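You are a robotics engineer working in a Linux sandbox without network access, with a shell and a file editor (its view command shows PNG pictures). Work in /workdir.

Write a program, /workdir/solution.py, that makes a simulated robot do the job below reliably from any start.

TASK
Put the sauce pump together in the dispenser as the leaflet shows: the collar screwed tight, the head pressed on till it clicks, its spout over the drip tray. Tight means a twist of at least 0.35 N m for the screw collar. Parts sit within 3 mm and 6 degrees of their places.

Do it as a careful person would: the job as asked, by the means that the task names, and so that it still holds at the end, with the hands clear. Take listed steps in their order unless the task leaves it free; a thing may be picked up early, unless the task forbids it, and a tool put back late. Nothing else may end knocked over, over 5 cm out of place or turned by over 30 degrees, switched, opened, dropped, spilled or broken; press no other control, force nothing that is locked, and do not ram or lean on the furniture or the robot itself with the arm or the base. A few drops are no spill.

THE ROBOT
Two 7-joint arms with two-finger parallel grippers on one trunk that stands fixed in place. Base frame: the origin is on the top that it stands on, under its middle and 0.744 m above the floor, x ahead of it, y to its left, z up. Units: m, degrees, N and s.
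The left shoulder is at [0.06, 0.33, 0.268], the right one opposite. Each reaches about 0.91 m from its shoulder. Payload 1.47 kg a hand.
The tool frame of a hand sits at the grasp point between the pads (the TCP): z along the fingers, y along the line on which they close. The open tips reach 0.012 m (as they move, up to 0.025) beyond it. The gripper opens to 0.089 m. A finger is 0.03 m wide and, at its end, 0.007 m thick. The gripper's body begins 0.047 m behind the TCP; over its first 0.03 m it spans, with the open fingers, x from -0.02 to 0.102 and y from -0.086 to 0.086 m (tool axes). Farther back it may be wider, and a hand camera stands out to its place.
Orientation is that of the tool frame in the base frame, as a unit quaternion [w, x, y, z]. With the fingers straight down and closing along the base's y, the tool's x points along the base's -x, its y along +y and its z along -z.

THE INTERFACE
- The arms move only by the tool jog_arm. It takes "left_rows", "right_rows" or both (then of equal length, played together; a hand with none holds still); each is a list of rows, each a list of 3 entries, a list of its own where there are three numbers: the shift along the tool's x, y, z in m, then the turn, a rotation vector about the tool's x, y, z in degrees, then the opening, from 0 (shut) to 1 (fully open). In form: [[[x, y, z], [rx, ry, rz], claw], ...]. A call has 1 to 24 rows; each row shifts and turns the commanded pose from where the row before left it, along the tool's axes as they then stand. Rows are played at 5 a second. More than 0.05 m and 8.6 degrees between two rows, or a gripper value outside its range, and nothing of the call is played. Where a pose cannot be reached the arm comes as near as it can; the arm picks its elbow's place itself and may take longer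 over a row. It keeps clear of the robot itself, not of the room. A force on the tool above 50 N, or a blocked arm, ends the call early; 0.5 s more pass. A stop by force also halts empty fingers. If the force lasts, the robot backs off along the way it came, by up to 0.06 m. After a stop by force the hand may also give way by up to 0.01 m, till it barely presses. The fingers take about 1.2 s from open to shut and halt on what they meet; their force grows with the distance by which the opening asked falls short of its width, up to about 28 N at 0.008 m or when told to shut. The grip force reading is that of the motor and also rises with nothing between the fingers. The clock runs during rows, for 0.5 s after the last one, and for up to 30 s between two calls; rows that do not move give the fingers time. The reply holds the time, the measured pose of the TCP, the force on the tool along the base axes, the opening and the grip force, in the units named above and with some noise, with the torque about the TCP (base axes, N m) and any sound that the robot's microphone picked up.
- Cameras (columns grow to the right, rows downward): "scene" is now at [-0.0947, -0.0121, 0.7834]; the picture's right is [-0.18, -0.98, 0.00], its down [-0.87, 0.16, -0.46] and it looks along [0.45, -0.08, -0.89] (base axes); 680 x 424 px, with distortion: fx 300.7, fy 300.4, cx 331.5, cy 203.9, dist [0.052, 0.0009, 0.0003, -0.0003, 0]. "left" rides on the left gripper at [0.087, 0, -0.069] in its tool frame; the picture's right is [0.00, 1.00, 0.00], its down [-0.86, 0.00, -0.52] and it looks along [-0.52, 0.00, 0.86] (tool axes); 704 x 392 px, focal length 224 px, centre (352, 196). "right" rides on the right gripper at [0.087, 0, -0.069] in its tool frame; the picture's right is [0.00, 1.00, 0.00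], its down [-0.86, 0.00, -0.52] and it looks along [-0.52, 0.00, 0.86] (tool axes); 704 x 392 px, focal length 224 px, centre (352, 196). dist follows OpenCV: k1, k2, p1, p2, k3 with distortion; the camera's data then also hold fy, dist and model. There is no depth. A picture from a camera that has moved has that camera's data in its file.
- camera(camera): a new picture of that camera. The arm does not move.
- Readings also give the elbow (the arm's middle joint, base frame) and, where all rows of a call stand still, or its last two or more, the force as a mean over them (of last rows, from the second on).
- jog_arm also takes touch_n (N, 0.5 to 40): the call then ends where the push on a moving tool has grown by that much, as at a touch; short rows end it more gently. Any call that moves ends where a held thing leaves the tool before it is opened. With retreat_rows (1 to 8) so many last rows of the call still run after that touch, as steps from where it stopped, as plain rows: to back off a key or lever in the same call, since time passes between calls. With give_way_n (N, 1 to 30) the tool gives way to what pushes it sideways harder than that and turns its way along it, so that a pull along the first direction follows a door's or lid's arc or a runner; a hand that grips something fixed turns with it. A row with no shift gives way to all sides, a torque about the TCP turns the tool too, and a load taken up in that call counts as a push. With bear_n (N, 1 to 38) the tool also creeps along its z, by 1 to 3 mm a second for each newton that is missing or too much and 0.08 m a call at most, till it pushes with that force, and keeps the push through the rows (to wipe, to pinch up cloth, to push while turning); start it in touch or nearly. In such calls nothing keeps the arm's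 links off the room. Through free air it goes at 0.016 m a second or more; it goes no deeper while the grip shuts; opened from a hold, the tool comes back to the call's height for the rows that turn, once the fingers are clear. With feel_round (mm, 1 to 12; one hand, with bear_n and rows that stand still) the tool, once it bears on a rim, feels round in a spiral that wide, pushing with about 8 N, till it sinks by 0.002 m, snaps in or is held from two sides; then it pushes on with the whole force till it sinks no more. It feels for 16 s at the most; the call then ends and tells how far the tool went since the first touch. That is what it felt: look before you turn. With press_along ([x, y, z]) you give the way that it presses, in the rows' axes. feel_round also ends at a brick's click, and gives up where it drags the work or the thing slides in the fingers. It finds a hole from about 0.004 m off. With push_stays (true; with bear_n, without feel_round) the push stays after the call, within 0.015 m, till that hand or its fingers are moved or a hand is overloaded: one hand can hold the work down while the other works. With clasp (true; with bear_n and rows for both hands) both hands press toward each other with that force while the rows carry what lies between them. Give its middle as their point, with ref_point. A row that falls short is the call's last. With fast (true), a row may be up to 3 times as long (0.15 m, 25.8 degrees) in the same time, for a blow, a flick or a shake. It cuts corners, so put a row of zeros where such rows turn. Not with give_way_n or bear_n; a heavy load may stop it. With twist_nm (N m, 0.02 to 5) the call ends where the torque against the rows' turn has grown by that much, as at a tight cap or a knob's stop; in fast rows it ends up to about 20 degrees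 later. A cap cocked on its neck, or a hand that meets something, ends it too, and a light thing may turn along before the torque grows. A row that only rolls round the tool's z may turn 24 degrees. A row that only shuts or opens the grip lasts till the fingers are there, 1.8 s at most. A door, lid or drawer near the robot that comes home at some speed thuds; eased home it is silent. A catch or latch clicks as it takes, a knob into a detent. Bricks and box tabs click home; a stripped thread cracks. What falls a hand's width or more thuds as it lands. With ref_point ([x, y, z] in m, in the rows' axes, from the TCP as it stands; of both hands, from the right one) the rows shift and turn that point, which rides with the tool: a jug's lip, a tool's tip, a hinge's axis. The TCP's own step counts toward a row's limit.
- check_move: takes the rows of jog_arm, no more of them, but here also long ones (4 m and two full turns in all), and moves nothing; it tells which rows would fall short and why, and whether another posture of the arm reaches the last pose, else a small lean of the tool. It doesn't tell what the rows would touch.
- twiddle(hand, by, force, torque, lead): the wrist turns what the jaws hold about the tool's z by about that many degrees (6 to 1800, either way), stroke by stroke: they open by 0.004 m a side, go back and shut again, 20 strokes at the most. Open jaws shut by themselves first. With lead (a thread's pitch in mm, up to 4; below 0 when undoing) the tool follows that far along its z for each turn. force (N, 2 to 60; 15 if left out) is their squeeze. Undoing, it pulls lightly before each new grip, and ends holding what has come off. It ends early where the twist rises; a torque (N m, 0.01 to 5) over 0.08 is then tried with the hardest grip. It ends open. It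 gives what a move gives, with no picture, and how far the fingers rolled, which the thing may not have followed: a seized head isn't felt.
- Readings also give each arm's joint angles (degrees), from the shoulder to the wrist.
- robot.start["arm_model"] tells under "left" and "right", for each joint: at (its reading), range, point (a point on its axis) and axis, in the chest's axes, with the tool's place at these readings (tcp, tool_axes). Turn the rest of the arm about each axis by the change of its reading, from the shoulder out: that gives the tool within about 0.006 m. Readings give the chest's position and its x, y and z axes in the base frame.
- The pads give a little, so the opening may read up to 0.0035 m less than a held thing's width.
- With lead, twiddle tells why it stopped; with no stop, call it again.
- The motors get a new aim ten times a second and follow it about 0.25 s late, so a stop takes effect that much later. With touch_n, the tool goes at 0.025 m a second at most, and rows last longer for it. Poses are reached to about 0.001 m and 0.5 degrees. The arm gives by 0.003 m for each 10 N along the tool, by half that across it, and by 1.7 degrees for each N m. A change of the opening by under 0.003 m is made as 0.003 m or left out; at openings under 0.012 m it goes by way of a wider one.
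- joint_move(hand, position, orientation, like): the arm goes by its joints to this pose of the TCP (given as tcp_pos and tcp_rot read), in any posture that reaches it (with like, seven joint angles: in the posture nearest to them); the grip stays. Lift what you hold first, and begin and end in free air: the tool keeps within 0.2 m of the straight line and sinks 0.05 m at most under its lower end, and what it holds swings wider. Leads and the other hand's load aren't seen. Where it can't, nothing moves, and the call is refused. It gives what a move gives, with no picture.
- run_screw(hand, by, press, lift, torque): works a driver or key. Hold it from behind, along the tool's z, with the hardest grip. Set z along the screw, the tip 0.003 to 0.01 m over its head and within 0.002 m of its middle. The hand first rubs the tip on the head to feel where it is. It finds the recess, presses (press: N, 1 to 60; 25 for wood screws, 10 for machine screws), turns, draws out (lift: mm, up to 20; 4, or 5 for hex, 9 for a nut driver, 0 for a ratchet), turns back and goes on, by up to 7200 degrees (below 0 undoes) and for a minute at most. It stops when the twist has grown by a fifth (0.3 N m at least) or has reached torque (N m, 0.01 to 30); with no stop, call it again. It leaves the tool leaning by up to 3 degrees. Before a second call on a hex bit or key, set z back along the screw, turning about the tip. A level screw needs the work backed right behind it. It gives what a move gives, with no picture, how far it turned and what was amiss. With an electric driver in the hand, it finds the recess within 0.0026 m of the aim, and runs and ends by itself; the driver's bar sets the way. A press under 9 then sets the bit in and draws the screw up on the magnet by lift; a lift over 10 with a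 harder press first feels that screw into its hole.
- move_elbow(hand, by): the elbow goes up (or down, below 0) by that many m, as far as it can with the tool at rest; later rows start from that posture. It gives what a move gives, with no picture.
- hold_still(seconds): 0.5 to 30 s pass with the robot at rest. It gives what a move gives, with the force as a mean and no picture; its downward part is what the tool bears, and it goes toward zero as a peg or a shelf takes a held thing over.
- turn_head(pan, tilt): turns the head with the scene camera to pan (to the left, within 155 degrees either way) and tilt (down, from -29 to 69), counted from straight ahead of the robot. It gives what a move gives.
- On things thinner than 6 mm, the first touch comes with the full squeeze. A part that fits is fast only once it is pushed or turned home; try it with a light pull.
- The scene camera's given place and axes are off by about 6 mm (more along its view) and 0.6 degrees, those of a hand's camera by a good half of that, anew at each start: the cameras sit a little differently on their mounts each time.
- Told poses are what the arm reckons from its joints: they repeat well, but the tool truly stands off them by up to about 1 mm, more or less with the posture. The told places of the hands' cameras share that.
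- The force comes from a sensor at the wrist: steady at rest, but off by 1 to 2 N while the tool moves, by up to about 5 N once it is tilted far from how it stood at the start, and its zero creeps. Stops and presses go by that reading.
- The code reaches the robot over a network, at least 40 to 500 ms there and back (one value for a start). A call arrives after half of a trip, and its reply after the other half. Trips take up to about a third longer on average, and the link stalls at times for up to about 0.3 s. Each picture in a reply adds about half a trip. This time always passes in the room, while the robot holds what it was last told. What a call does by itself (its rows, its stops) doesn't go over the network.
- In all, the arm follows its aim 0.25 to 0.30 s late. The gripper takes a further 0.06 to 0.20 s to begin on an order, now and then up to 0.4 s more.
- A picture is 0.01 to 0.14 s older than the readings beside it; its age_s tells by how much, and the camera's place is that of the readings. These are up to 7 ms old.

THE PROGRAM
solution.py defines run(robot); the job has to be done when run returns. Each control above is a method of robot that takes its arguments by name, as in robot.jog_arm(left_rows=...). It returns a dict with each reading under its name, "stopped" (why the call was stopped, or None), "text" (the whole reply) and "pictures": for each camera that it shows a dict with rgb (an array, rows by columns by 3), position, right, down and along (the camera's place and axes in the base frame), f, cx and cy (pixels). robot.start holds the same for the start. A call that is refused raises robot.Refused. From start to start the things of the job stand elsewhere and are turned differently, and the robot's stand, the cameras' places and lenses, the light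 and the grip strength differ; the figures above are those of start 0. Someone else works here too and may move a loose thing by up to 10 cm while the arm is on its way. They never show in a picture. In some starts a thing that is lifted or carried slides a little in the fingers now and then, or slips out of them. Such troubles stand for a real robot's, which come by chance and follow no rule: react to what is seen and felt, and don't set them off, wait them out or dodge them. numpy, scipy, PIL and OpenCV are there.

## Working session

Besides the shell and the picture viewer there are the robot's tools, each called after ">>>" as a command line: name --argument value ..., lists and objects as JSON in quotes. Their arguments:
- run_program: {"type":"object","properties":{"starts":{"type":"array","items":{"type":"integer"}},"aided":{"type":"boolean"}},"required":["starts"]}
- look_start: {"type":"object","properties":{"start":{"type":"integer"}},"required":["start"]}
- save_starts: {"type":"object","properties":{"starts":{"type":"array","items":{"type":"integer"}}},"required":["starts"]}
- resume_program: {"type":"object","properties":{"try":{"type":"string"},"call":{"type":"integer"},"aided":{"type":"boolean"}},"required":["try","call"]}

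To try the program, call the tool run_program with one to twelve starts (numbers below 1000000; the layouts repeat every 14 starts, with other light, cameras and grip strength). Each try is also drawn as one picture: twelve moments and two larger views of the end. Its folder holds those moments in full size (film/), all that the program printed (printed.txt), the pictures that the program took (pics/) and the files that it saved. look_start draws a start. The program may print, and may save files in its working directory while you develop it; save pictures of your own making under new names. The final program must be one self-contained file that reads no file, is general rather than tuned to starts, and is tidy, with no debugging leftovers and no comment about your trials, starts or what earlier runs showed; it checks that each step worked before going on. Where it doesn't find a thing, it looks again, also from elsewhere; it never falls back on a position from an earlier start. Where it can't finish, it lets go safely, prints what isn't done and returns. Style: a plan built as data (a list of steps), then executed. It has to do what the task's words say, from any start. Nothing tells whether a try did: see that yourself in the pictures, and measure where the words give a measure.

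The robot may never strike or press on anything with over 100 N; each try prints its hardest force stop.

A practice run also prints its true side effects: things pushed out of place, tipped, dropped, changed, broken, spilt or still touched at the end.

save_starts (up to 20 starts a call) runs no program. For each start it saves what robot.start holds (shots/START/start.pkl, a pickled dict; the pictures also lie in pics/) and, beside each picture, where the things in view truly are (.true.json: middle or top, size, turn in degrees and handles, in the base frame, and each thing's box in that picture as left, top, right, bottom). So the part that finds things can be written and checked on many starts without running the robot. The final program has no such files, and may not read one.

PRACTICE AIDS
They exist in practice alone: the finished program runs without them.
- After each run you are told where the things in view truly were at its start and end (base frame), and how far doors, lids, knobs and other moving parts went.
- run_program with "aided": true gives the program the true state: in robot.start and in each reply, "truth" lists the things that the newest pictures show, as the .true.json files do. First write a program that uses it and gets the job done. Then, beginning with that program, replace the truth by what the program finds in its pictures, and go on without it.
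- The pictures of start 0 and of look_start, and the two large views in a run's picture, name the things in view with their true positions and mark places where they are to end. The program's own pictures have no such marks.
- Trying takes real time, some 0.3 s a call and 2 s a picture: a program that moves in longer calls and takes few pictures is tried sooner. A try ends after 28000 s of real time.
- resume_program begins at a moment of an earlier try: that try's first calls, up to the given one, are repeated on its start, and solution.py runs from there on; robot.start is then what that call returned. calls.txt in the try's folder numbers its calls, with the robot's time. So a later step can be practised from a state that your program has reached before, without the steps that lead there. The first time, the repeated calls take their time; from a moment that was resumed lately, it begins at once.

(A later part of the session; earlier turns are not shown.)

View /workdir/runs/050_start269/film.png

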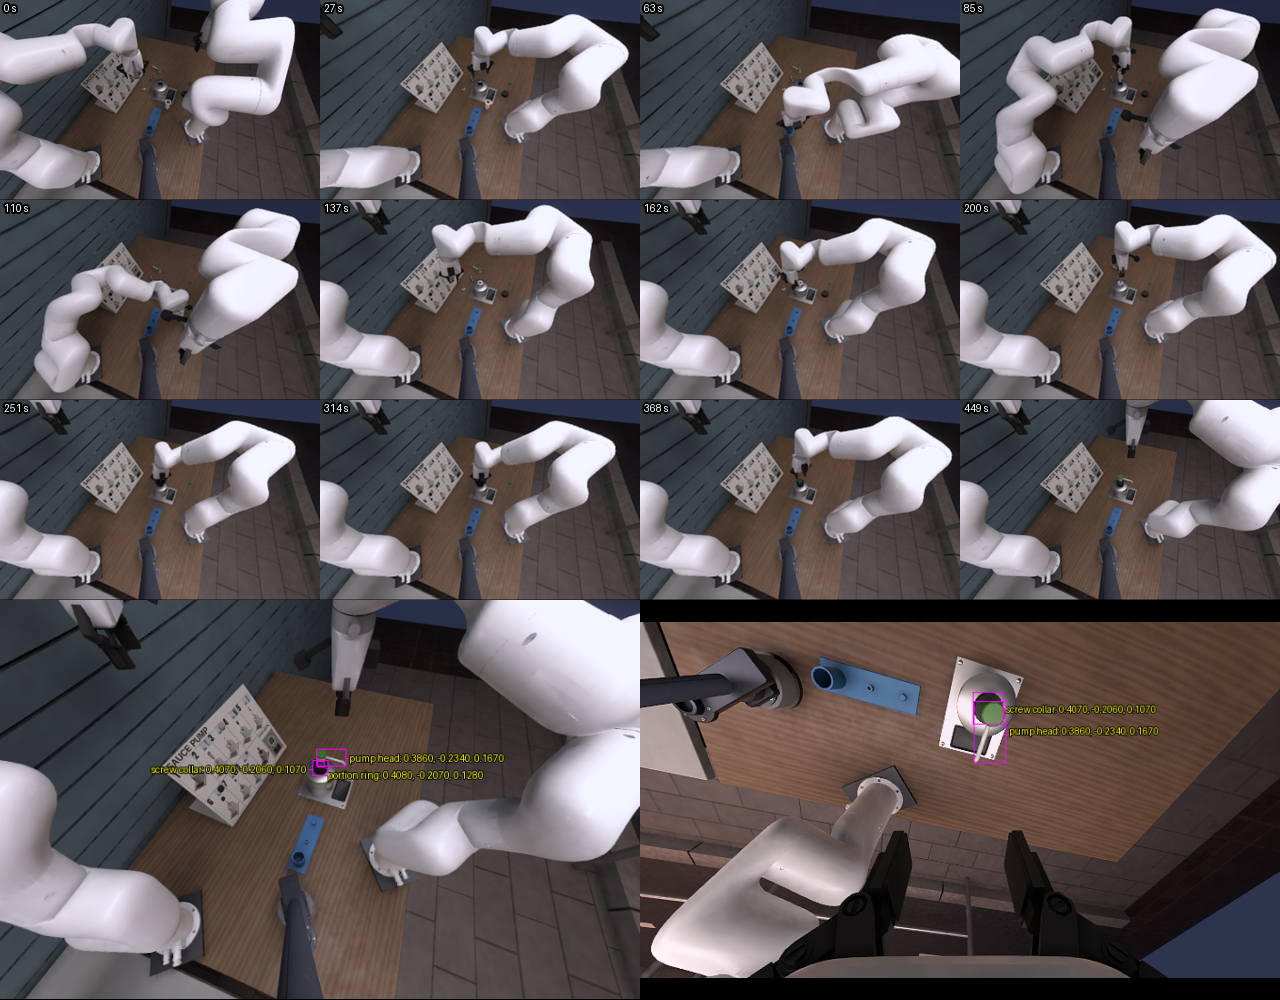

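```bash
cd /workdir; python dev/build.py main; (python dev/t62.py > /tmp/t62.out 2>&1 &) ; cat src/00_head.py src/80_handling.py src/85_pump.py
```

```text
"""Puts the sauce pump together in its dispenser, in the order of the leaflet.

The scene camera finds the dispenser and the furniture.  The hand cameras, calibrated
on their own fingers, find the parts and check every step.  Each part is fetched by
the arm and with the grasp that keep clear of everything both where it lies and at
the dispenser.  Lengths are in m, angles in degrees, poses are 4 x 4 matrices.
"""
import itertools
from dataclasses import dataclass, replace
from functools import cached_property, lru_cache

import cv2
import numpy as np
from scipy.sparse.csgraph import dijkstra
from scipy.spatial import ConvexHull
from scipy.spatial.transform import Rotation


class Setback(Exception):
    """Something did not work this time and may be tried again."""

# ---------------------------------------------------------------- handling the parts


def carried(hand):
    return hand.load.moved(hand.pose)


def bring(hand, pose, pace=0.025, **stops):
    """Moves the held part in a straight line to a pose; tells why it stopped early, if it did."""
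    return hand.glide(pose @ inverse(hand.load.pose), pace, **stops)


def size_up(hand, errand, views):
    """Takes a closer look at the part, and gives the pose in which to grasp it."""
    room, shape = hand.rig.room, errand.thing.shape
    missed_before = shape in room.lost
    views.append(hand.look())
    review(room, views, shape)
    if shape not in room.loose:
        if missed_before:
            hand.shunned.append(errand.departure)
        raise Setback(f"the {shape.name} is not where it was")
    thing = room.loose[shape]
    if np.linalg.norm(thing.corners - errand.thing.corners, axis=1).max() > 0.012:
        raise Setback(f"the {shape.name} has moved")
    return thing.pose @ errand.grasp


def come_down(errand):
    """Goes to the part and brings the fingers down beside it, checking on it twice on the way."""
    hand, part = errand.hand, errand.part
    room, views = hand.rig.room, []
    tips = carry(errand.thing.pose @ errand.grasp, fingers(part.opening).corners)
    depth = errand.thing.corners[:, 2].max() - tips[:, 2].min()
    room.loose[part.shape] = errand.thing
    hand.back_off()
    hand.open_to(part.opening)
    hand.visit(errand.departure, errand.arrival)
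    grasp = size_up(hand, errand, views)
    hand.cross(shift(errand.lift * (depth + 0.015) / LIFT) @ grasp)
    grasp = size_up(hand, errand, views)
    hand.cross(shift(errand.lift * (depth + 0.004) / LIFT) @ grasp)
    hand.feel_to(grasp)
    if hand.pose[2, 3] > grasp[2, 3] + 0.006:
        hand.shunned.append(errand.departure)
        raise Setback(f"the fingers did not get down to the {part.shape.name}")


def shove(errand):
    """Pushes the part slowly along the counter."""
    hand, way = errand.hand, (errand.place - errand.thing.pose)[:3, 3]
    hand.glide(shift(way) @ hand.pose, 0.002, touch_n=2 * TOUCH)
    hand.rig.room.lose(errand.part.shape, way)
    hand.back_off()


def pick_up(errand):
    """Grips the part and lifts it."""
    hand, part, room = errand.hand, errand.part, errand.hand.rig.room
    hand.open_to(0)
    log("   gripped", part.shape.name, hand.width, hand.reading("grasp_force"), hand.reading("force"))  #dbg
    if abs(hand.width - part.width) > 0.004:
        hand.open_to(part.opening)
        hand.shunned.append(errand.departure)
        raise Setback(f"the fingers did not close on the {part.shape.name}")
    load = room.loose.pop(part.shape).moved(inverse(hand.pose))
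    hand.load = load.moved(shift(-(load.middle @ Y) * Y))
    hand.errand, hand.grip = errand, hand.width
    TAG[0] = "grip " + part.shape.name; hand.look()  #dbg
    bring(hand, shift(0.012 * unit(errand.lift)) @ carried(hand).pose, 0.006)
    bring(hand, shift(errand.lift * 0.88) @ carried(hand).pose)


def let_go(hand):
    """Opens the fingers and draws them back up, clear of the part."""
    hand.open_to(hand.errand.part.opening)
    hand.back_off()


def set_down(hand, place):
    """Puts the held part on the counter at the place below it."""
    room, goal = hand.rig.room, place @ inverse(hand.load.pose)
    hand.cross(shift(0.012 * Z) @ goal)
    hand.feel_to(shift(-0.01 * Z) @ goal, 0.003)
    room.loose[hand.load.shape] = settled(room, carried(hand))
    let_go(hand)


def fetch(rig, part):
    """Brings the part, upright, over the dispenser; gives the hand that holds it."""
    room = rig.room
    for _ in range(5):
        if part.shape not in room.loose:
            survey(rig, {part.shape}, room.lost.get(part.shape, room.dispenser.middle), 0.1, [])
        errand, direct = next_errand(rig, part)
        log("errand", errand.thing.shape.name, errand.hand.name, "shove" if errand.part.shoved else direct, round(errand.cost, 1), "tilt", round(180 - lean(errand.grasp)), "lean", round(lean(errand.thing.pose)), errand.departure.round(), errand.arrival.round())  #dbg
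        TAG[0] = "pick " + part.shape.name  #dbg
        come_down(errand)
        if errand.part.shoved:
            shove(errand)
            continue
        pick_up(errand)
        errand.hand.travel(errand.arrival)
        if direct:
            return errand.hand
        set_down(errand.hand, errand.place)
    raise Setback(f"the {part.shape.name} cannot be brought to the dispenser")
# ---------------------------------------------------------------- working at the pump

NUDGES = np.vstack([IN_PLACE, circle(0, 0.0012, 4), carry(turn(Z, 45), circle(0, 0.0024, 4))])
PUSH_STEP = 0.002
YIELD = 0.0004  # m sideways for each N in a step, since the arm bends aside as it pushes
LIGHT_PUSH, GRIPPED_PUSH, HARDEST_PUSH = 11, 22, 42  # N
PITCH = 0.003
SNUG, TIGHT = 0.3, 0.55  # N m
HOVER = 0.05
LEEWAY = 0.0035  # how high a part may seem to stand when it is home
SHOWING = {BARREL: Shape("barrel", BARREL.solids[2:], BARREL.rims),
           PLUNGER: Shape("plunger", PLUNGER.solids[1:])}
# Parts that show only down the bore: circles (height, radius), the first bright, the rest dull.
GLEAMS = {BALL: ((.0615, .003), (.056, .0068)),
          SPRING: ((.105, .0096), (.105, .0076), (.105, .0114))}
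# The least gleam or likeness at which a part counts as seen on the pump.
LEAST_SIGN = {BARREL: .36, BALL: .26, SPRING: .05, PLUNGER: .22, COLLAR: .325, RING: .2, HEAD: .27}


def over_pump(room, height, spins=SPINS, aside=0.0):
    """Tool poses that point down at a height over the dispenser's plate."""
    return room.dispenser.pose @ shift(height * Z) @ DOWN @ turn(Z, spins) @ shift(-aside * X)


def take_stance(rig, poses, lift, width, dislike=0):
    """Brings the hand that is best placed to the top of the lift over one of the poses."""
    options = []
    for hand in rig.ready:
        costs, postures = hand.approaches(poses, lift * Z, width)
        costs += dislike + 0.02 * sweep(postures, hand.posture)
        options.append((costs.min(), hand, postures[costs.argmin()]))
    cost, hand, posture = min(options, key=lambda option: option[0])
    if not np.isfinite(cost):
        raise Setback("no hand can get over the pump")
    hand.back_off()
    hand.open_to(width)
    hand.visit(posture)
    return hand


def sight_dispenser(room, view, *screens):
    """Fits the dispenser to a close view, so that it stands right for the hand in this posture."""
    view.cover([*screens, *room.pump], 0.001)
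    before = room.dispenser  #dbg
    room.dispenser = align(room.dispenser, [view], slack(.002, .002, .001, rz=0.3))
    log("   dispenser", ((room.dispenser.middle - before.middle) * 1000).round(1), support(room.dispenser, [view]))  #dbg
    view.uncover()


def regard(hand):
    """Looks whether the part has slid in the fingers, and where the dispenser is."""
    TAG[0] = "hand " + hand.load.shape.name  #dbg
    view = hand.look()
    slides = span(-0.002, 0.016, 0.0005)
    scores = likeness(carried(hand), [view], -slides[:, None] * Z)
    if scores.max() > 1.7 * max(scores[slides < 0.003].max(), 0.1):
        hand.load = carried(hand).moved(inverse(hand.pose) @ shift(-slides[scores.argmax()] * Z))
        log("   SLID", slides[scores.argmax()], scores.max())  #dbg
    log("   in hand", wrong(carried(hand), hand.pose), hand.width)  #dbg
    sight_dispenser(hand.rig.room, view, carried(hand))


def foot_height(hand):
    """How high over the dispenser's plate the held part's foot is."""
    return hand.rig.room.dispenser.local(carried(hand).pose[:3, 3])[2]


def on_axis(room, pose, height):
    """The pose, moved onto the pump's axis at a height."""
    return frame(pose[:3, :3], carry(room.dispenser.pose, height * Z[None])[0])


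def lowest_foot(hand, part):
    """How low the part's foot can go before the fingertips near what is under them."""
    tips = carry(hand.pose, fingers(round(hand.width, 3)).corners)
    room_below = hand.rig.room.dispenser.local(tips)[:, 2].min() - part.ledge - 0.002
    return foot_height(hand) - room_below


def sink(hand, start, goal):
    """Lowers the held part till its foot is at the goal or rests; yields where it scrapes."""
    plate, zero = hand.rig.room.dispenser.pose[2, 3], hand.reading("force")

    def at(height):
        return shift((plate + height - start[2, 3]) * Z) @ start

    for _ in range(10):
        stopped = bring(hand, at(max(goal, foot_height(hand) - 0.04)), touch_n=TOUCH)
        sideways = (hand.reading("force") - zero) * (1, 1, 0)
        if foot_height(hand) < goal + 0.0015 or (stopped and np.linalg.norm(sideways) < 1.5):
            return
        if stopped:
            start = shift(0.0007 * unit(sideways)) @ start
            bring(hand, at(foot_height(hand)))


def lower_in(hand, part):
    """Lowers the part along the pump's axis till it rests, nudging it if it catches on a rim."""
    for nudge in NUDGES:
        above = shift(nudge) @ on_axis(hand.rig.room, hand.errand.place, part.entry + 0.004)
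        bring(hand, above, 0.015, touch_n=2 * TOUCH)
        goal = max(lowest_foot(hand, part), part.seat - 0.002)
        sink(hand, above, goal)
        if part.shape is HEAD:  # it fits so closely that only a push shows it to be on the stem
            push_down(hand, part, foot_height(hand) - part.seat, LIGHT_PUSH)
        log("   lowered to", round(foot_height(hand), 4), "of", goal, part.engaged)  #dbg
        if foot_height(hand) < max(part.engaged, goal + 0.0015):
            return
        bring(hand, shift(0.004 * Z) @ carried(hand).pose)
    raise Setback(f"the {part.shape.name} does not go in")


def push_down(hand, part, way, hardest):
    """Pushes the part down that way to its seat in small steps that yield sideways; eases off."""
    rig, start, zero = hand.rig, hand.pose, hand.reading("force")
    asked, force, gone = np.zeros(3), np.zeros(3), 0.0
    for _ in range(int((way + 0.045) / PUSH_STEP)):
        drift = (hand.pose - start)[:3, 3]
        step = (YIELD * np.clip(force, -4, 4) - drift / 3) * (1, 1, 0) - PUSH_STEP * Z
        stopped = hand.play([shift(step @ start[:3, :3])])
        asked, force = asked + step, hand.reading("force") - zero
        before, gone = gone, start[2, 3] - hand.pose[2, 3]
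        log("   push", (asked * 1000).round(1), round(gone, 4), "of", round(way, 4), force, hand.reading("ft_torque"), ((hand.pose - start)[:2, 3] * 1000).round(1), round(180 - lean(hand.pose), 1), stopped, PROBE[0](hand))  #dbg
        if stopped:
            return
        halted = gone > way - 0.002 and gone - before < 0.3 * PUSH_STEP
        home = rig.clicked if part.shape is HEAD else halted
        if home or gone > way + 0.003 or force[2] > hardest:
            break
    hand.play([shift(((hand.pose - start)[:3, 3] - asked) / 2 @ start[:3, :3])] * 2)


def gleam(room, view, circles):
    """How much brighter a good arc of the first circle in the bore shows than the others."""
    brightness = np.log(view.tone.mean(2) + 0.02)
    offsets = patch(0.0015, 0.0005)[:, None]
    bright, *dull = (view.read(brightness, carry(room.dispenser.pose, circle(*ring)) + offsets)[0]
                     for ring in circles)
    return np.quantile(bright - np.max(dull, axis=0), 0.75, axis=1).max()


def seen_on_pump(room, part, view):
    """The pose in the dispenser in which the view shows the part, if it does."""
    if part.shape in GLEAMS:
        contrast = gleam(room, view, GLEAMS[part.shape])
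        log("   inspect", part.shape.name, round(contrast, 2), wrong(part.seated(room)))  #dbg
        return shift(part.seat * Z) if contrast > LEAST_SIGN[part.shape] else None
    yaws = span(0, 358, 2) if part.shape is HEAD else [0]
    things = [Thing(SHOWING.get(part.shape, part.shape), part.seated(room).pose @ turn(Z, yaw))
              for yaw in yaws]
    play = 0.005 if part.shape is HEAD else 0.001
    offsets = grid(span(-play, play, 0.001), span(-0.004, 0.016, 0.0005)) @ [view.pose[:3, 0], Z]
    thing, score = search(things, [view], offsets, likeness)
    log("   inspect", part.shape.name, round(score, 2), fmt(inverse(part.seated(room).pose) @ thing.pose), wrong(Thing(part.shape, thing.pose)))  #dbg
    return inverse(room.dispenser.pose) @ thing.pose if score > LEAST_SIGN[part.shape] else None


def inspect(rig, part):
    """Looks whether and how the part sits on the pump; from other sides too unless it is home."""
    room, heights, dislike = rig.room, [], 0
    TAG[0] = "check " + part.shape.name  #dbg
    if part.shape in GLEAMS:
        poses = over_pump(room, 0.175, aside=0.087)  # the camera looks straight down the bore
    else:
        poses = over_pump(room, part.seat + part.shape.height + 0.06)
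    for _ in range(3):
        hand = take_stance(rig, poses, 0.01, 0.06, dislike)
        view = hand.look()
        sight_dispenser(room, view)
        pose = seen_on_pump(room, part, view)
        if pose is not None:
            heights.append(pose[2, 3])
            room.fitted[part.shape] = frame(pose[:3, :3], np.mean(heights) * Z)
            if len(heights) > 1 or proud(room, part) <= LEEWAY:
                return
        dislike = dislike + 3 * np.exp(2 * poses[:, :3, 0] @ hand.pose[:3, 0])
    if not heights and room.fitted.pop(part.shape, None) is not None:
        room.lost[part.shape] = room.dispenser.middle


def proud(room, part):
    """How far the part stands above its seat."""
    return room.fitted[part.shape][2, 3] - part.seat


def put_in(rig, part):
    """Fetches the part and lowers it into or onto the pump; a push fit is pushed home."""
    hand = fetch(rig, part)
    regard(hand)
    rig.clicked = False
    lower_in(hand, part)
    if part.shape is PLUNGER or (part.shape is HEAD and not rig.clicked):
        push_down(hand, part, foot_height(hand) - part.seat, GRIPPED_PUSH)
    rig.room.fitted[part.shape] = shift(foot_height(hand) * Z)
    let_go(hand)


def grasp_on_pump(hand, height, depth):
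    """Comes straight down over the pump till the tool is at a height; the last depth by touch."""
    room = hand.rig.room
    TAG[0] = "over pump"  #dbg
    sight_dispenser(room, hand.look())
    upright = turn(Z, heading(-hand.pose[:3, 0])) @ DOWN
    hand.glide(on_axis(room, upright, height + depth))
    hand.glide(on_axis(room, upright, height), touch_n=TOUCH)
    if room.dispenser.local(hand.pose[:3, 3])[2] > height + 0.004:
        raise Setback("the fingers met something over the pump")


def press_home(rig, part):
    """Presses the part down to its seat with the tips of the shut fingers, and looks again."""
    room = rig.room
    home = part.seat + part.shape.height + fingertip(0)
    above = home + max(proud(room, part), 0) + 0.003
    hand = take_stance(rig, over_pump(room, above), HOVER, 0)
    grasp_on_pump(hand, above, 0.008)
    push_down(hand, part, room.dispenser.local(hand.pose[:3, 3])[2] - home, HARDEST_PUSH)
    inspect(rig, part)


def aim_spout(rig):
    """Turns the head on the pump till its spout is over the middle of the drip tray."""
    room, part = rig.room, PARTS[HEAD]
    askew = heading(room.fitted[HEAD][:3, 0])
    height = part.seat + HEAD.height - part.depth + fingertip(part.width)
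    hand = take_stance(rig, over_pump(room, height, ACROSS_SPOUT - askew), HOVER, part.opening)
    grasp_on_pump(hand, height, part.depth + 0.004)
    hand.open_to(0)
    count = int(abs(askew) / 4) + 1
    hand.play([turn(Z, askew / count)] * count, twist_nm=SNUG)
    hand.open_to(part.opening)
    hand.back_off()


def longest_stroke(hand, poses, width):
    """The postures above the longest run of the poses through which the wrist alone can roll."""
    costs, postures = hand.approaches(poses, HOVER * Z, width)
    usable = np.isfinite(costs) & (abs(postures[:, 6]) < 105)
    best = run = []
    for k in 2 * list(range(len(poses))):
        joined = run and usable[k] and sweep(postures[k], run[-1]) < 8
        run = run + [postures[k]] if joined else [postures[k]] * int(usable[k])
        best = max(best, run, key=len)
    return best


def twist_on(hand):
    """Turns the gripped collar on in small steps; tells whether it has become tight."""
    for _ in range(12):
        hand.play([turn(Z, 1.5)])
        log("   twist", hand.reading("ft_torque"))  #dbg
        if hand.reading("ft_torque")[2] > TIGHT:
            return True
    return False


def screw(hand, stroke, limit):
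    """Turns the collar in strokes till the twist rises; tells how far it turned. Ends gripping."""
    rows, turned = int(abs(stroke) / 5), 0.0
    row = shift(PITCH * stroke / rows / 360 * Z) @ turn(Z, stroke / rows)
    while True:
        hand.open_to(0)
        start = heading(hand.pose[:3, 0])
        stopped = hand.play([row] * rows, twist_nm=SNUG if stroke > 0 else 3 * TIGHT)
        rolled = wrap(start - heading(hand.pose[:3, 0]) - stroke / 2) + stroke / 2
        turned += abs(rolled)
        log("   turned", round(turned), hand.rig.room.dispenser.local(hand.pose[:3, 3]), hand.posture.round(), hand.reading("force"), hand.reading("ft_torque"), stopped, hand.rig.reply.get("heard"))  #dbg
        if (stopped and stroke > 0 and twist_on(hand)) or turned > limit:
            return turned
        hand.open_to(PARTS[COLLAR].opening)
        hand.play([turn(Z, -rolled / 12)] * 12)


def tighten(rig, part):
    """Screws the collar down till it takes the twist that is asked, and checks that it sits low."""
    room = rig.room
    way = max(proud(room, part), 0)
    height = part.seat + COLLAR.height - part.depth + fingertip(part.width)
    poses = over_pump(room, height)
    strokes = [(longest_stroke(hand, poses, part.opening), hand) for hand in rig.ready]
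    strokes = [(postures, hand) for postures, hand in strokes if len(postures) > 2]
    if not strokes:
        raise Setback("no hand has room to turn the collar")
    postures, hand = max(strokes, key=lambda entry: min(len(entry[0]), 9)
                         - 0.02 * sweep(entry[0][0], entry[1].posture))
    stroke = SPINS[1] * (len(postures) - 1)
    log("   stroke", hand.name, stroke)  #dbg
    hand.back_off()
    hand.open_to(part.opening)
    hand.visit(*postures)
    grasp_on_pump(hand, height + way, part.depth + 0.004)
    needed = 360 * way / PITCH
    turned = screw(hand, stroke, needed + 450)
    tight = hand.reading("ft_torque")[2] > 0.8 * TIGHT
    cocked = tight and turned < needed - 450
    if cocked:
        screw(hand, -max(min(stroke, turned), 15), turned + 45)
    hand.open_to(part.opening)
    hand.back_off()
    inspect(rig, part)
    if cocked or not tight or COLLAR not in room.fitted or proud(room, part) > LEEWAY:
        raise Setback("the collar has not come down tight")
```

```bash
cd /workdir; cat src/90_plan.py src/72_finding.py src/75_survey.py
```

```text
# ---------------------------------------------------------------- the steps

GLANCES = (0, -30, 30, -60, 60)
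CLEARANCE = 0.1


def find_furniture(rig):
    """Finds the dispenser and the leaflet, turning the head and raising the hands if need be."""
    pan, tilt = rig.robot.start["head pan, tilt"]
    for glance in GLANCES:
        if glance:
            rig.call("turn_head", pan=float(np.clip(pan + glance, -150, 150)), tilt=tilt)
            for hand in rig.hands:
                hand.glide(shift(np.clip(0.5 - hand.pose[2, 3], 0, 0.05) * Z) @ hand.pose)
        view = rig.overview()
        dispenser, score = find_dispenser(view)
        if score > 0.34:
            room = Room(dispenser, [hand.base for hand in rig.hands])
            room.leaflet, score = find_leaflet(room, [view])
            room.stand, _ = find_stand(room, view)
            log("furniture", score, _)  #dbg
            if score > FURNITURE_BELIEF:
                rig.room = room
                return plan_lookouts(rig)
    raise Setback("the dispenser and the leaflet do not both show")


def ready_hand(rig, name):
    """Calibrates the hand's camera, and fits the leaflet to its views."""
    room, hand = rig.room, next(hand for hand in rig.hands if hand.name == name)
    before = room.dispenser, hand.mount.pose
    views = calibrate(hand)
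    if support(room.dispenser, views)[0] < 0.4:
        room.dispenser, hand.mount.pose = before
        raise Setback("its views do not agree on the dispenser")
    rig.ready.append(hand)
    room.views += views
    leaflet, score = refit(room.leaflet, room.views, pallor)
    log("furniture", score)  #dbg
    if score > FURNITURE_BELIEF:
        room.leaflet = leaflet


def place_leaflet(rig):
    """Seeks the leaflet anew in the close views, as the arms have to keep well off it."""
    room = rig.room
    leaflet, score = likeliest([refit(room.leaflet, room.views, pallor),
                                find_leaflet(room, room.views)])
    log("furniture leaflet", score, fmt(inverse(room.leaflet.pose) @ leaflet.pose))  #dbg
    if score < FURNITURE_BELIEF:
        foot = carry(room.leaflet.pose, grid(span(-0.24, 0.24, 0.02), [-0.11], [0.01]))
        room.views.append(look_at(rig.ready, foot, 1, room.views))
        raise Setback("the views do not agree on it")
    room.leaflet = leaflet
    plan_lookouts(rig)


def place_stand(rig):
    """Looks at the drying stand till a view shows it well, as its pegs could pass for parts."""
    room = rig.room
    stand, score = likeliest(find_stand(room, view) for view in room.views)
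    while score < 1.5 * FURNITURE_BELIEF and len(room.views) < MOST_VIEWS:
        around = [guess.middle + patch(0.1, 0.02) for guess in (room.stand, stand) if guess]
        points = np.vstack(around) if around else room.cells(0.03)
        room.views.append(look_at(rig.ready, points, 1, room.views))
        stand, score = likeliest([(stand, score), find_stand(room, room.views[-1])])
    log("furniture stand", score, len(room.views), stand and fmt(stand.pose), TRUTH.get("drying stand", {}).get("centre"))  #dbg
    if score > FURNITURE_BELIEF:
        room.stand = stand


def find_parts(rig):
    """Looks for all parts; any that do not show now are looked for again when their turn comes."""
    room = rig.room
    survey(rig, set(PARTS) - set(room.loose), room.dispenser.middle, 0.3, room.views)
    for t in room.loose.values(): log("found", t.shape.name, wrong(t))  #dbg


def fit(rig, part):
    """Puts the part on the pump, unless it is there already, and sees that it is."""
    room, shape = rig.room, part.shape
    lost_here = shape in room.lost and np.hypot(*room.dispenser.local(room.lost[shape])[:2]) < 0.03
    if shape not in room.loose and (shape in room.fitted or lost_here):
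        inspect(rig, part)
    if shape not in room.fitted:
        put_in(rig, part)
        inspect(rig, part)
    if shape not in room.fitted:
        raise Setback(f"the {shape.name} does not show on the pump")


def seat(rig, part):
    """Fits the part, and presses it down if it stands too high."""
    room, shape = rig.room, part.shape
    fit(rig, part)
    if shape is not RING and proud(room, part) > LEEWAY:
        press_home(rig, part)
    if shape not in room.fitted or proud(room, part) > LEEWAY:
        raise Setback(f"the {shape.name} is not home")


def screw_on(rig, part):
    """Fits the part and screws it tight."""
    fit(rig, part)
    tighten(rig, part)


def snap_on(rig, part):
    """Fits the part, and presses it down if it has not clicked yet."""
    room, shape = rig.room, part.shape
    fit(rig, part)
    if not rig.clicked:
        press_home(rig, part)
    if shape not in room.fitted or not (rig.clicked or proud(room, part) <= LEEWAY):
        raise Setback(f"the {shape.name} has not clicked home")


def point_spout(rig):
    """Sees that the spout points at the middle of the drip tray, and turns the head if not."""
    room = rig.room
    for _ in range(3):
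        if HEAD not in room.fitted:
            snap_on(rig, PARTS[HEAD])
        if abs(heading(room.fitted[HEAD][:3, 0])) < 3.5:
            return
        aim_spout(rig)
        inspect(rig, PARTS[HEAD])
    raise Setback("the spout is not over the drip tray")


def stand_clear(rig):
    """Parks the hands well away from the pump."""
    head = PARTS[HEAD].seated(rig.room)
    for hand in rig.hands:
        hand.keep_off(np.r_[head.middle, CLEARANCE][None])
        if np.linalg.norm(hand.pose[:3, 3] - head.middle) < CLEARANCE:
            raise Setback(f"the {hand.name} hand is still over the pump")


def recover(rig):
    """After a setback, puts what is held back where it came from and lifts the hands."""
    for hand in rig.hands:
        try:
            if hand.load:
                hand.travel(hand.errand.departure)
                set_down(hand, hand.errand.thing.pose)
            hand.back_off()
        except Setback as setback:
            print(f"Putting it back: {setback}.")
        if hand.load:
            put_down_here(hand)


def put_down_here(hand):
    """Lowers the held part straight down till it rests on something, and lets go of it there."""
    room, thing = hand.rig.room, carried(hand)
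    try:
        way = room.top - thing.corners[:, 2].min()
        bring(hand, shift(way * Z) @ thing.pose, 0.005, touch_n=TOUCH)
        room.lost[thing.shape] = carried(hand).middle
        let_go(hand)
    except Setback as setback:
        print(f"Putting it down: {setback}.")


@dataclass(frozen=True)
class Step:
    """A piece of the job.  Its action checks its result and raises Setback if that is wanting."""
    text: str
    action: callable
    arguments: tuple = ()
    attempts: int = 16
    vital: bool = True  # whether the job ends where this step fails


PLAN = [
    Step("find the dispenser", find_furniture, attempts=3),
    Step("calibrate the left hand's camera", ready_hand, ("left",), attempts=3, vital=False),
    Step("calibrate the right hand's camera", ready_hand, ("right",), attempts=3, vital=False),
    Step("find the leaflet", place_leaflet, attempts=4, vital=False),
    Step("find the drying stand", place_stand, attempts=3, vital=False),
    Step("find the parts", find_parts, attempts=1, vital=False),
    Step("put the barrel into the dispenser's neck", seat, (PARTS[BARREL],)),
    Step("drop the ball into the barrel", fit, (PARTS[BALL],)),
    Step("put the spring into the barrel", fit, (PARTS[SPRING],)),
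    Step("push the plunger into the barrel", seat, (PARTS[PLUNGER],)),
    Step("screw the collar tight on the neck", screw_on, (PARTS[COLLAR],)),
    Step("slide the portion ring onto the stem", seat, (PARTS[RING],)),
    Step("press the head on till it clicks", snap_on, (PARTS[HEAD],)),
    Step("point the spout over the drip tray", point_spout),
    Step("take the hands clear", stand_clear),
]


def carry_out(rig, step):
    """Tries a step till it has worked; tells whether it has."""
    for _ in range(step.attempts):
        try:
            step.action(rig, *step.arguments)
            return True
        except Exception as trouble:  # foreseen or not, the hands have to be made safe
            if not isinstance(trouble, Setback): import traceback; log(">> Error", traceback.format_exc())  #dbg
            print(f"Trying to {step.text}: {trouble}.")
            if rig.room:
                recover(rig)
    return False


def run(robot):
    keep_start(robot); TAG[0] = "survey"  #dbg
    rig = Rig(robot)
    for number, step in enumerate(PLAN):
        if not carry_out(rig, step) and step.vital:
            print("Not done: " + "; ".join(left.text for left in PLAN[number:]) + ".")
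            return
        log("DONE", step.text, "t=%.0f" % rig.reply["time"]); keep_state(rig, max(number - 3, min(number, 1)))  #dbg
    print("The pump is put together.")
# ---------------------------------------------------------------- finding the parts

TILE = 0.03
CAP = Shape("head without its spout", HEAD.solids[:2])
# The least likeness that is believed; the parts that are surest to tell come first.
BELIEF = {RING: .27, HEAD: .25, COLLAR: .33, BARREL: .28, PLUNGER: .29, SPRING: .34, BALL: .4}
UPRIGHT = (0, 0)
# How else each part may come to rest: how far it then leans, and toward which of its sides.
FALLEN = {HEAD: ((82, 82), (82, -82), (180, 0)), RING: ((90, 0),), COLLAR: ((90, 0), (180, 0)),
          BARREL: ((86.3, 0),), PLUNGER: ((97.7, 0),), SPRING: ((90, 0),), BALL: ()}


def likeness(thing, views, offsets=IN_PLACE):
    """How well the views bear out a part, shifted by each offset."""
    if thing.shape is SPRING:
        return sparkle(thing, views, offsets, 0.8)
    edges = support(thing, views, offsets, 0.6)
    if thing.shape is BALL:
        return sparkle(thing, views, offsets, 0.8) * np.minimum(0.5 + 2 * edges, 1)
    if thing.shape in (RING, HEAD, CAP):
        return edges * np.minimum(verdure(thing, views, offsets) / 0.5, 1)
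    return edges


def facing(views, point, count=4):
    """The views that show a place best."""
    def distance(view):
        return np.linalg.norm(point - view.eye)

    around = point + patch(0.015, 0.005)
    views = sorted((view for view in views if view.shows(around).sum() > 4), key=distance)
    return [view for view in views[:count] if distance(view) < min(0.52, distance(views[0]) + 0.12)]


def in_plain_sight(thing, view, distance):
    """Whether the view shows nearly all of the thing from no farther than the distance."""
    return (np.linalg.norm(thing.middle - view.eye) < distance
            and view.shows(view.outline(thing)[0]).mean() > 0.75)


def stirred_tiles(room, views, height):
    """The counter's tiles over which the views agree on something at a height, surest first."""
    cells = room.cells(0.006, border=0.02) + (height + 0.003) * Z
    votes = np.zeros((2, len(cells)))
    for view in views:
        reach = 0.015 * view.focal[0] / max(view.eye[2] - cells[0, 2], 0.11)
        stir, shown = view.read(view.stir(reach), cells)
        weight = shown * sharpness(np.linalg.norm(cells - view.eye, axis=1))
        votes += [weight * stir, weight]
    votes = votes[0] / (votes[1] + 0.1) - 0.4
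    tiles, which = np.unique(np.rint(cells[votes > 0, :2] / TILE), axis=0, return_inverse=True)
    tiles = tiles[np.argsort(-np.bincount(which.ravel(), votes[votes > 0] ** 2))]
    return np.c_[tiles * TILE, np.full(len(tiles), room.top)]


def settled(room, thing):
    """The part set down on the floor under it."""
    return thing.moved(shift((room.floor(thing.middle) - thing.corners[:, 2].min()) * Z))


def swivelled(thing, angles):
    """The thing turned by each angle about the upright through its middle."""
    return [thing.moved(shift(thing.middle) @ turn(Z, angle) @ shift(-thing.middle))
            for angle in angles]


def pinned(room, thing, views, reach=0.004):
    """A part fitted to the views from near its pose, and its likeness."""
    views = facing(views, thing.middle + thing.shape.height / 2 * Z)
    turns = [0] if lean(thing.pose) < 5 and thing.shape is not HEAD else span(-12, 12, 4)
    for step in (reach / 4, 0.0004):
        things = [settled(room, turned) for turned in swivelled(thing, turns)]
        thing, _ = search(things, views, patch(4 * step, step), likeness)
        turns = turns[::2] / 4 if len(turns) > 1 else turns
    if thing.shape not in (BALL, SPRING):
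        thing = align(thing, views, slack(.001, .001, .0003, rz=2), reaches=(2, 1.5, 1.5))
    return thing, likeness(thing, views)[0]


def resting(shape, rest):
    """A part about the origin in a way of resting; the head, for a start, without its spout."""
    model, (slope, side) = CAP if shape is HEAD else shape, rest
    return Thing(model, turn(Y, slope) @ turn(Z, -side) @ shift(-model.height / 2 * Z))


def spotted(room, shape, rest, views, tiles):
    """The best pose on the tiles for a part in a way of resting, and its likeness."""
    headings = range(0, 180 if shape in (RING, SPRING) else 360, 15) if rest[0] % 180 else [0]
    found = [(None, 0)]
    for tile in tiles:
        thing = settled(room, resting(shape, rest).moved(shift(tile)))
        near = facing(views, thing.middle + np.ptp(thing.corners[:, 2]) / 2 * Z, 3)
        found.append(search(swivelled(thing, headings), near, patch(TILE / 2, 0.003), likeness))
    found.sort(key=lambda entry: -entry[1])
    for k, (thing, score) in enumerate(found[:3]):
        if score > 0.5 * BELIEF[shape]:
            if shape is HEAD:
                spouts = swivelled(Thing(HEAD, thing.pose), range(0, 360, 5))
                thing, _ = search(spouts, facing(views, thing.middle), patch(0.002, 0.002))
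            found[k] = pinned(room, thing, views)
    return likeliest(found[:3])


def sought(room, shape, rests, views):
    """The best pose in the views for a part in one of the ways of resting, and its likeness."""
    found = []
    for rest in rests:
        tiles = stirred_tiles(room, views, np.ptp(resting(shape, rest).corners[:, 2]) - 0.003)
        found.append(spotted(room, shape, rest, views, tiles if rest == UPRIGHT else tiles[:12]))
    thing, score = likeliest(found)
    if score > BELIEF[shape] and UPRIGHT in rests:
        for rest in FALLEN[shape]:
            other, rival = spotted(room, shape, rest, views, [thing.middle])
            if rival > 1.1 * score:
                thing, score = other, rival
    return thing, score


def blank_out(room, views, shape, sparing=None):
    """Blanks out in the views all that is known and could be taken for a part of that shape."""
    things = [thing for thing in room.things if thing.shape is not shape]
    things.append(Thing(FITTINGS, room.dispenser.pose))
    if shape in (BARREL, PLUNGER, COLLAR):  # these are told by their edges alone
        things += [Thing(FOOTPLATE, foot.pose) for foot in room.feet]
    for view in views:
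        view.cover(things, sparing=sparing)


def recognise(room, views, shapes):
    """Searches the views for those parts: notes the ones that are sure, and guesses at the rest."""
    guesses = {}
    for fallen, shape in itertools.product((False, True), BELIEF):
        if shape in shapes and shape not in room.loose:
            blank_out(room, views, shape)
            thing, score = sought(room, shape, FALLEN[shape] if fallen else [UPRIGHT], views)
            log("   sought", shape.name, thing and int(lean(thing.pose)), round(score, 2), thing and thing.middle)  #dbg
            if score > 0.75 * BELIEF[shape]:
                guesses.setdefault(shape, thing)
            if score > BELIEF[shape]:
                blank_out(room, views, shape, thing)
                reach = 0.32 * (score / BELIEF[shape]) ** 0.5
                witnesses = sum(in_plain_sight(thing, view, reach)
                                for view in facing(views, thing.middle))
                doubtful = lean(thing.pose) > 45 or (shape is SPRING and shape in room.lost)
                if witnesses >= (2 if doubtful else 1):
                    room.loose[shape] = thing
    return [thing for shape, thing in guesses.items() if shape not in room.loose]


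def review(room, views, target):
    """Fits the target part to new views; seeks it and its neighbours if the last lacks them."""
    for shape, thing in list(room.loose.items()):
        blank_out(room, views, shape, thing)
        near = np.linalg.norm(thing.middle - views[-1].eye) < 0.25
        if shape is target or (near and views[-1].shows(thing.corners).mean() > 0.85):
            fitted, _ = pinned(room, thing, views)
            score = likeness(fitted, views[-1:])[0]
            log("   review", shape.name, round(score, 2), ((fitted.middle - thing.middle) * 1000).round(1), wrong(fitted))  #dbg
            if score < (0.75 if shape is target else 0.5) * BELIEF[shape]:
                room.lose(shape)
                recognise(room, views[-1:], {shape})
            elif shape is target:
                room.loose[shape] = fitted
# ---------------------------------------------------------------- looking round

LOOK_HEIGHT = 0.21
MOST_VIEWS = 16


def sharpness(distance):
    """How surely a hand camera would show the smallest part from a distance."""
    return np.clip((0.52 - distance) / 0.2, 0, 1)


def unblocked(room, eye, points, balls):
    """Which points neither the furniture nor the robot's balls hide from the eye."""
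    rays, middles = points - eye, balls[:, :3] - eye
    along = np.clip(unit(rays) @ middles.T, 0, np.linalg.norm(rays, axis=1)[:, None])
    free = (unit(rays)[:, None] * along[..., None] - middles) ** 2 @ np.ones(3) > balls[:, 3] ** 2
    return free.all(1) & ~np.any([thing.hides(points, eye) for thing in room.furniture], axis=0)


def plan_lookouts(rig):
    """Gives each hand the postures from which it can safely look down on the counter."""
    places = shift(rig.room.cells(0.08) + LOOK_HEIGHT * Z)
    poses = (places[:, None] @ turn(Z, span(0, 315, 45)) @ DOWN).reshape(-1, 4, 4)
    for hand in rig.hands:
        postures, _ = hand.postures(poses, swings=[0])
        spare = hand.room_to_spare(postures, FULL_OPENING, level=rig.room.clutter, alone=True)
        apart = np.linalg.norm((hand.tool(postures)[:, :3, 3] - hand.other.base)[:, :2], axis=1)
        hand.lookouts = postures[(spare.min(1) > ROUTE_MARGIN) & (apart > 0.25)
                                 & (hand.strain(postures) < 0.5)]


def best_lookouts(hand, points, worth, earlier):
    """The hand's lookouts with their merit: what they show of the points, from a new side."""
    cameras = hand.tool(hand.lookouts) @ hand.mount.pose
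    x, y, z = np.moveaxis(carry(inverse(cameras), points), -1, 0)
    framed = (abs(x) < 1.3 * z) & (abs(y + 0.1 * z) < 0.66 * z)
    gains = worth * framed * sharpness(np.sqrt(x * x + y * y + z * z))
    gains /= (1 + sweep(hand.lookouts, hand.posture) / 250 + hand.misgiving(hand.lookouts))[:, None]
    for view in earlier:
        change = np.linalg.norm((cameras - view.pose)[:, :3] @ (0, 0.1, 0, 1), axis=1)
        gains *= np.minimum(change / 0.12, 1)[:, None]
    found = []
    for k in np.argsort(-gains.sum(1))[:120]:
        near, posture = gains[k] > 0, hand.lookouts[k]
        free = unblocked(hand.rig.room, cameras[k, :3, 3], points[near], hand.blinds(posture))
        found.append((gains[k, near] @ free, hand, posture))
    return found


def look_at(hands, points, worth, earlier):
    """Takes the best new view of the points that one of the hands can get to."""
    options = [entry for hand in hands for entry in best_lookouts(hand, points, worth, earlier)]
    for _, hand, posture in sorted(options, key=lambda entry: -entry[0])[:24:4]:
        try:
            hand.visit(posture)
            return hand.look()
        except Setback as setback:
            print(f"Going to look: {setback}.")
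    raise Setback("no hand can get to a place to look from")


def calibrate(hand):
    """Finds the camera's true place from the fingers and from views of the dispenser."""
    room, views = hand.rig.room, []
    points = carry(room.dispenser.pose, np.vstack([SCREWS + 0.004 * Z, circle(0.113, 0.06, 8)]))
    for _ in range(3):
        views.append(look_at([hand], points, 1, views))
        if len(views) == 1:
            centre_on_fingers(views[0])
            room.dispenser, _ = refit(room.dispenser, views)
        room.dispenser = align(room.dispenser, views, slack(.01, .01, .01, rz=2), calibrate=True)
        for view in views:
            view.uncover()
        log("   calibrate", hand.name, fmt(inverse(NOMINAL) @ hand.mount.pose), fmt(room.dispenser.pose), support(room.dispenser, views))  #dbg
    return views


def survey(rig, wanted, centre, spread, views):
    """Looks round, nearer the centre first, until the wanted parts are found."""
    room, guesses = rig.room, []
    cells = room.cells(0.03, border=0.015) + 0.012 * Z
    for _ in range(MOST_VIEWS):
        if views:
            guesses = recognise(room, views, wanted)
            wanted = wanted - set(room.loose)
            if not wanted:
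                return
        points = np.vstack([cells, *(thing.middle for thing in guesses)])
        worth = np.exp(-np.linalg.norm(points - centre, axis=1) / spread)
        guessed = np.arange(len(points)) >= len(cells)
        worth[guessed] = 0.1 * worth.sum()
        for view in views:
            seen = view.shows(points) * sharpness(np.linalg.norm(points - view.eye, axis=1))
            worth *= 1 - np.where(guessed, 0.6, 0.95) * seen
        views.append(look_at(rig.ready, points, worth, views))
    # A guess will do for now, as each part gets a close look before it is taken.
    room.loose.update({thing.shape: thing for thing in guesses})
    missing = wanted - set(room.loose)
    if missing:
        raise Setback("I cannot find the " + ", ".join(shape.name for shape in missing))
```

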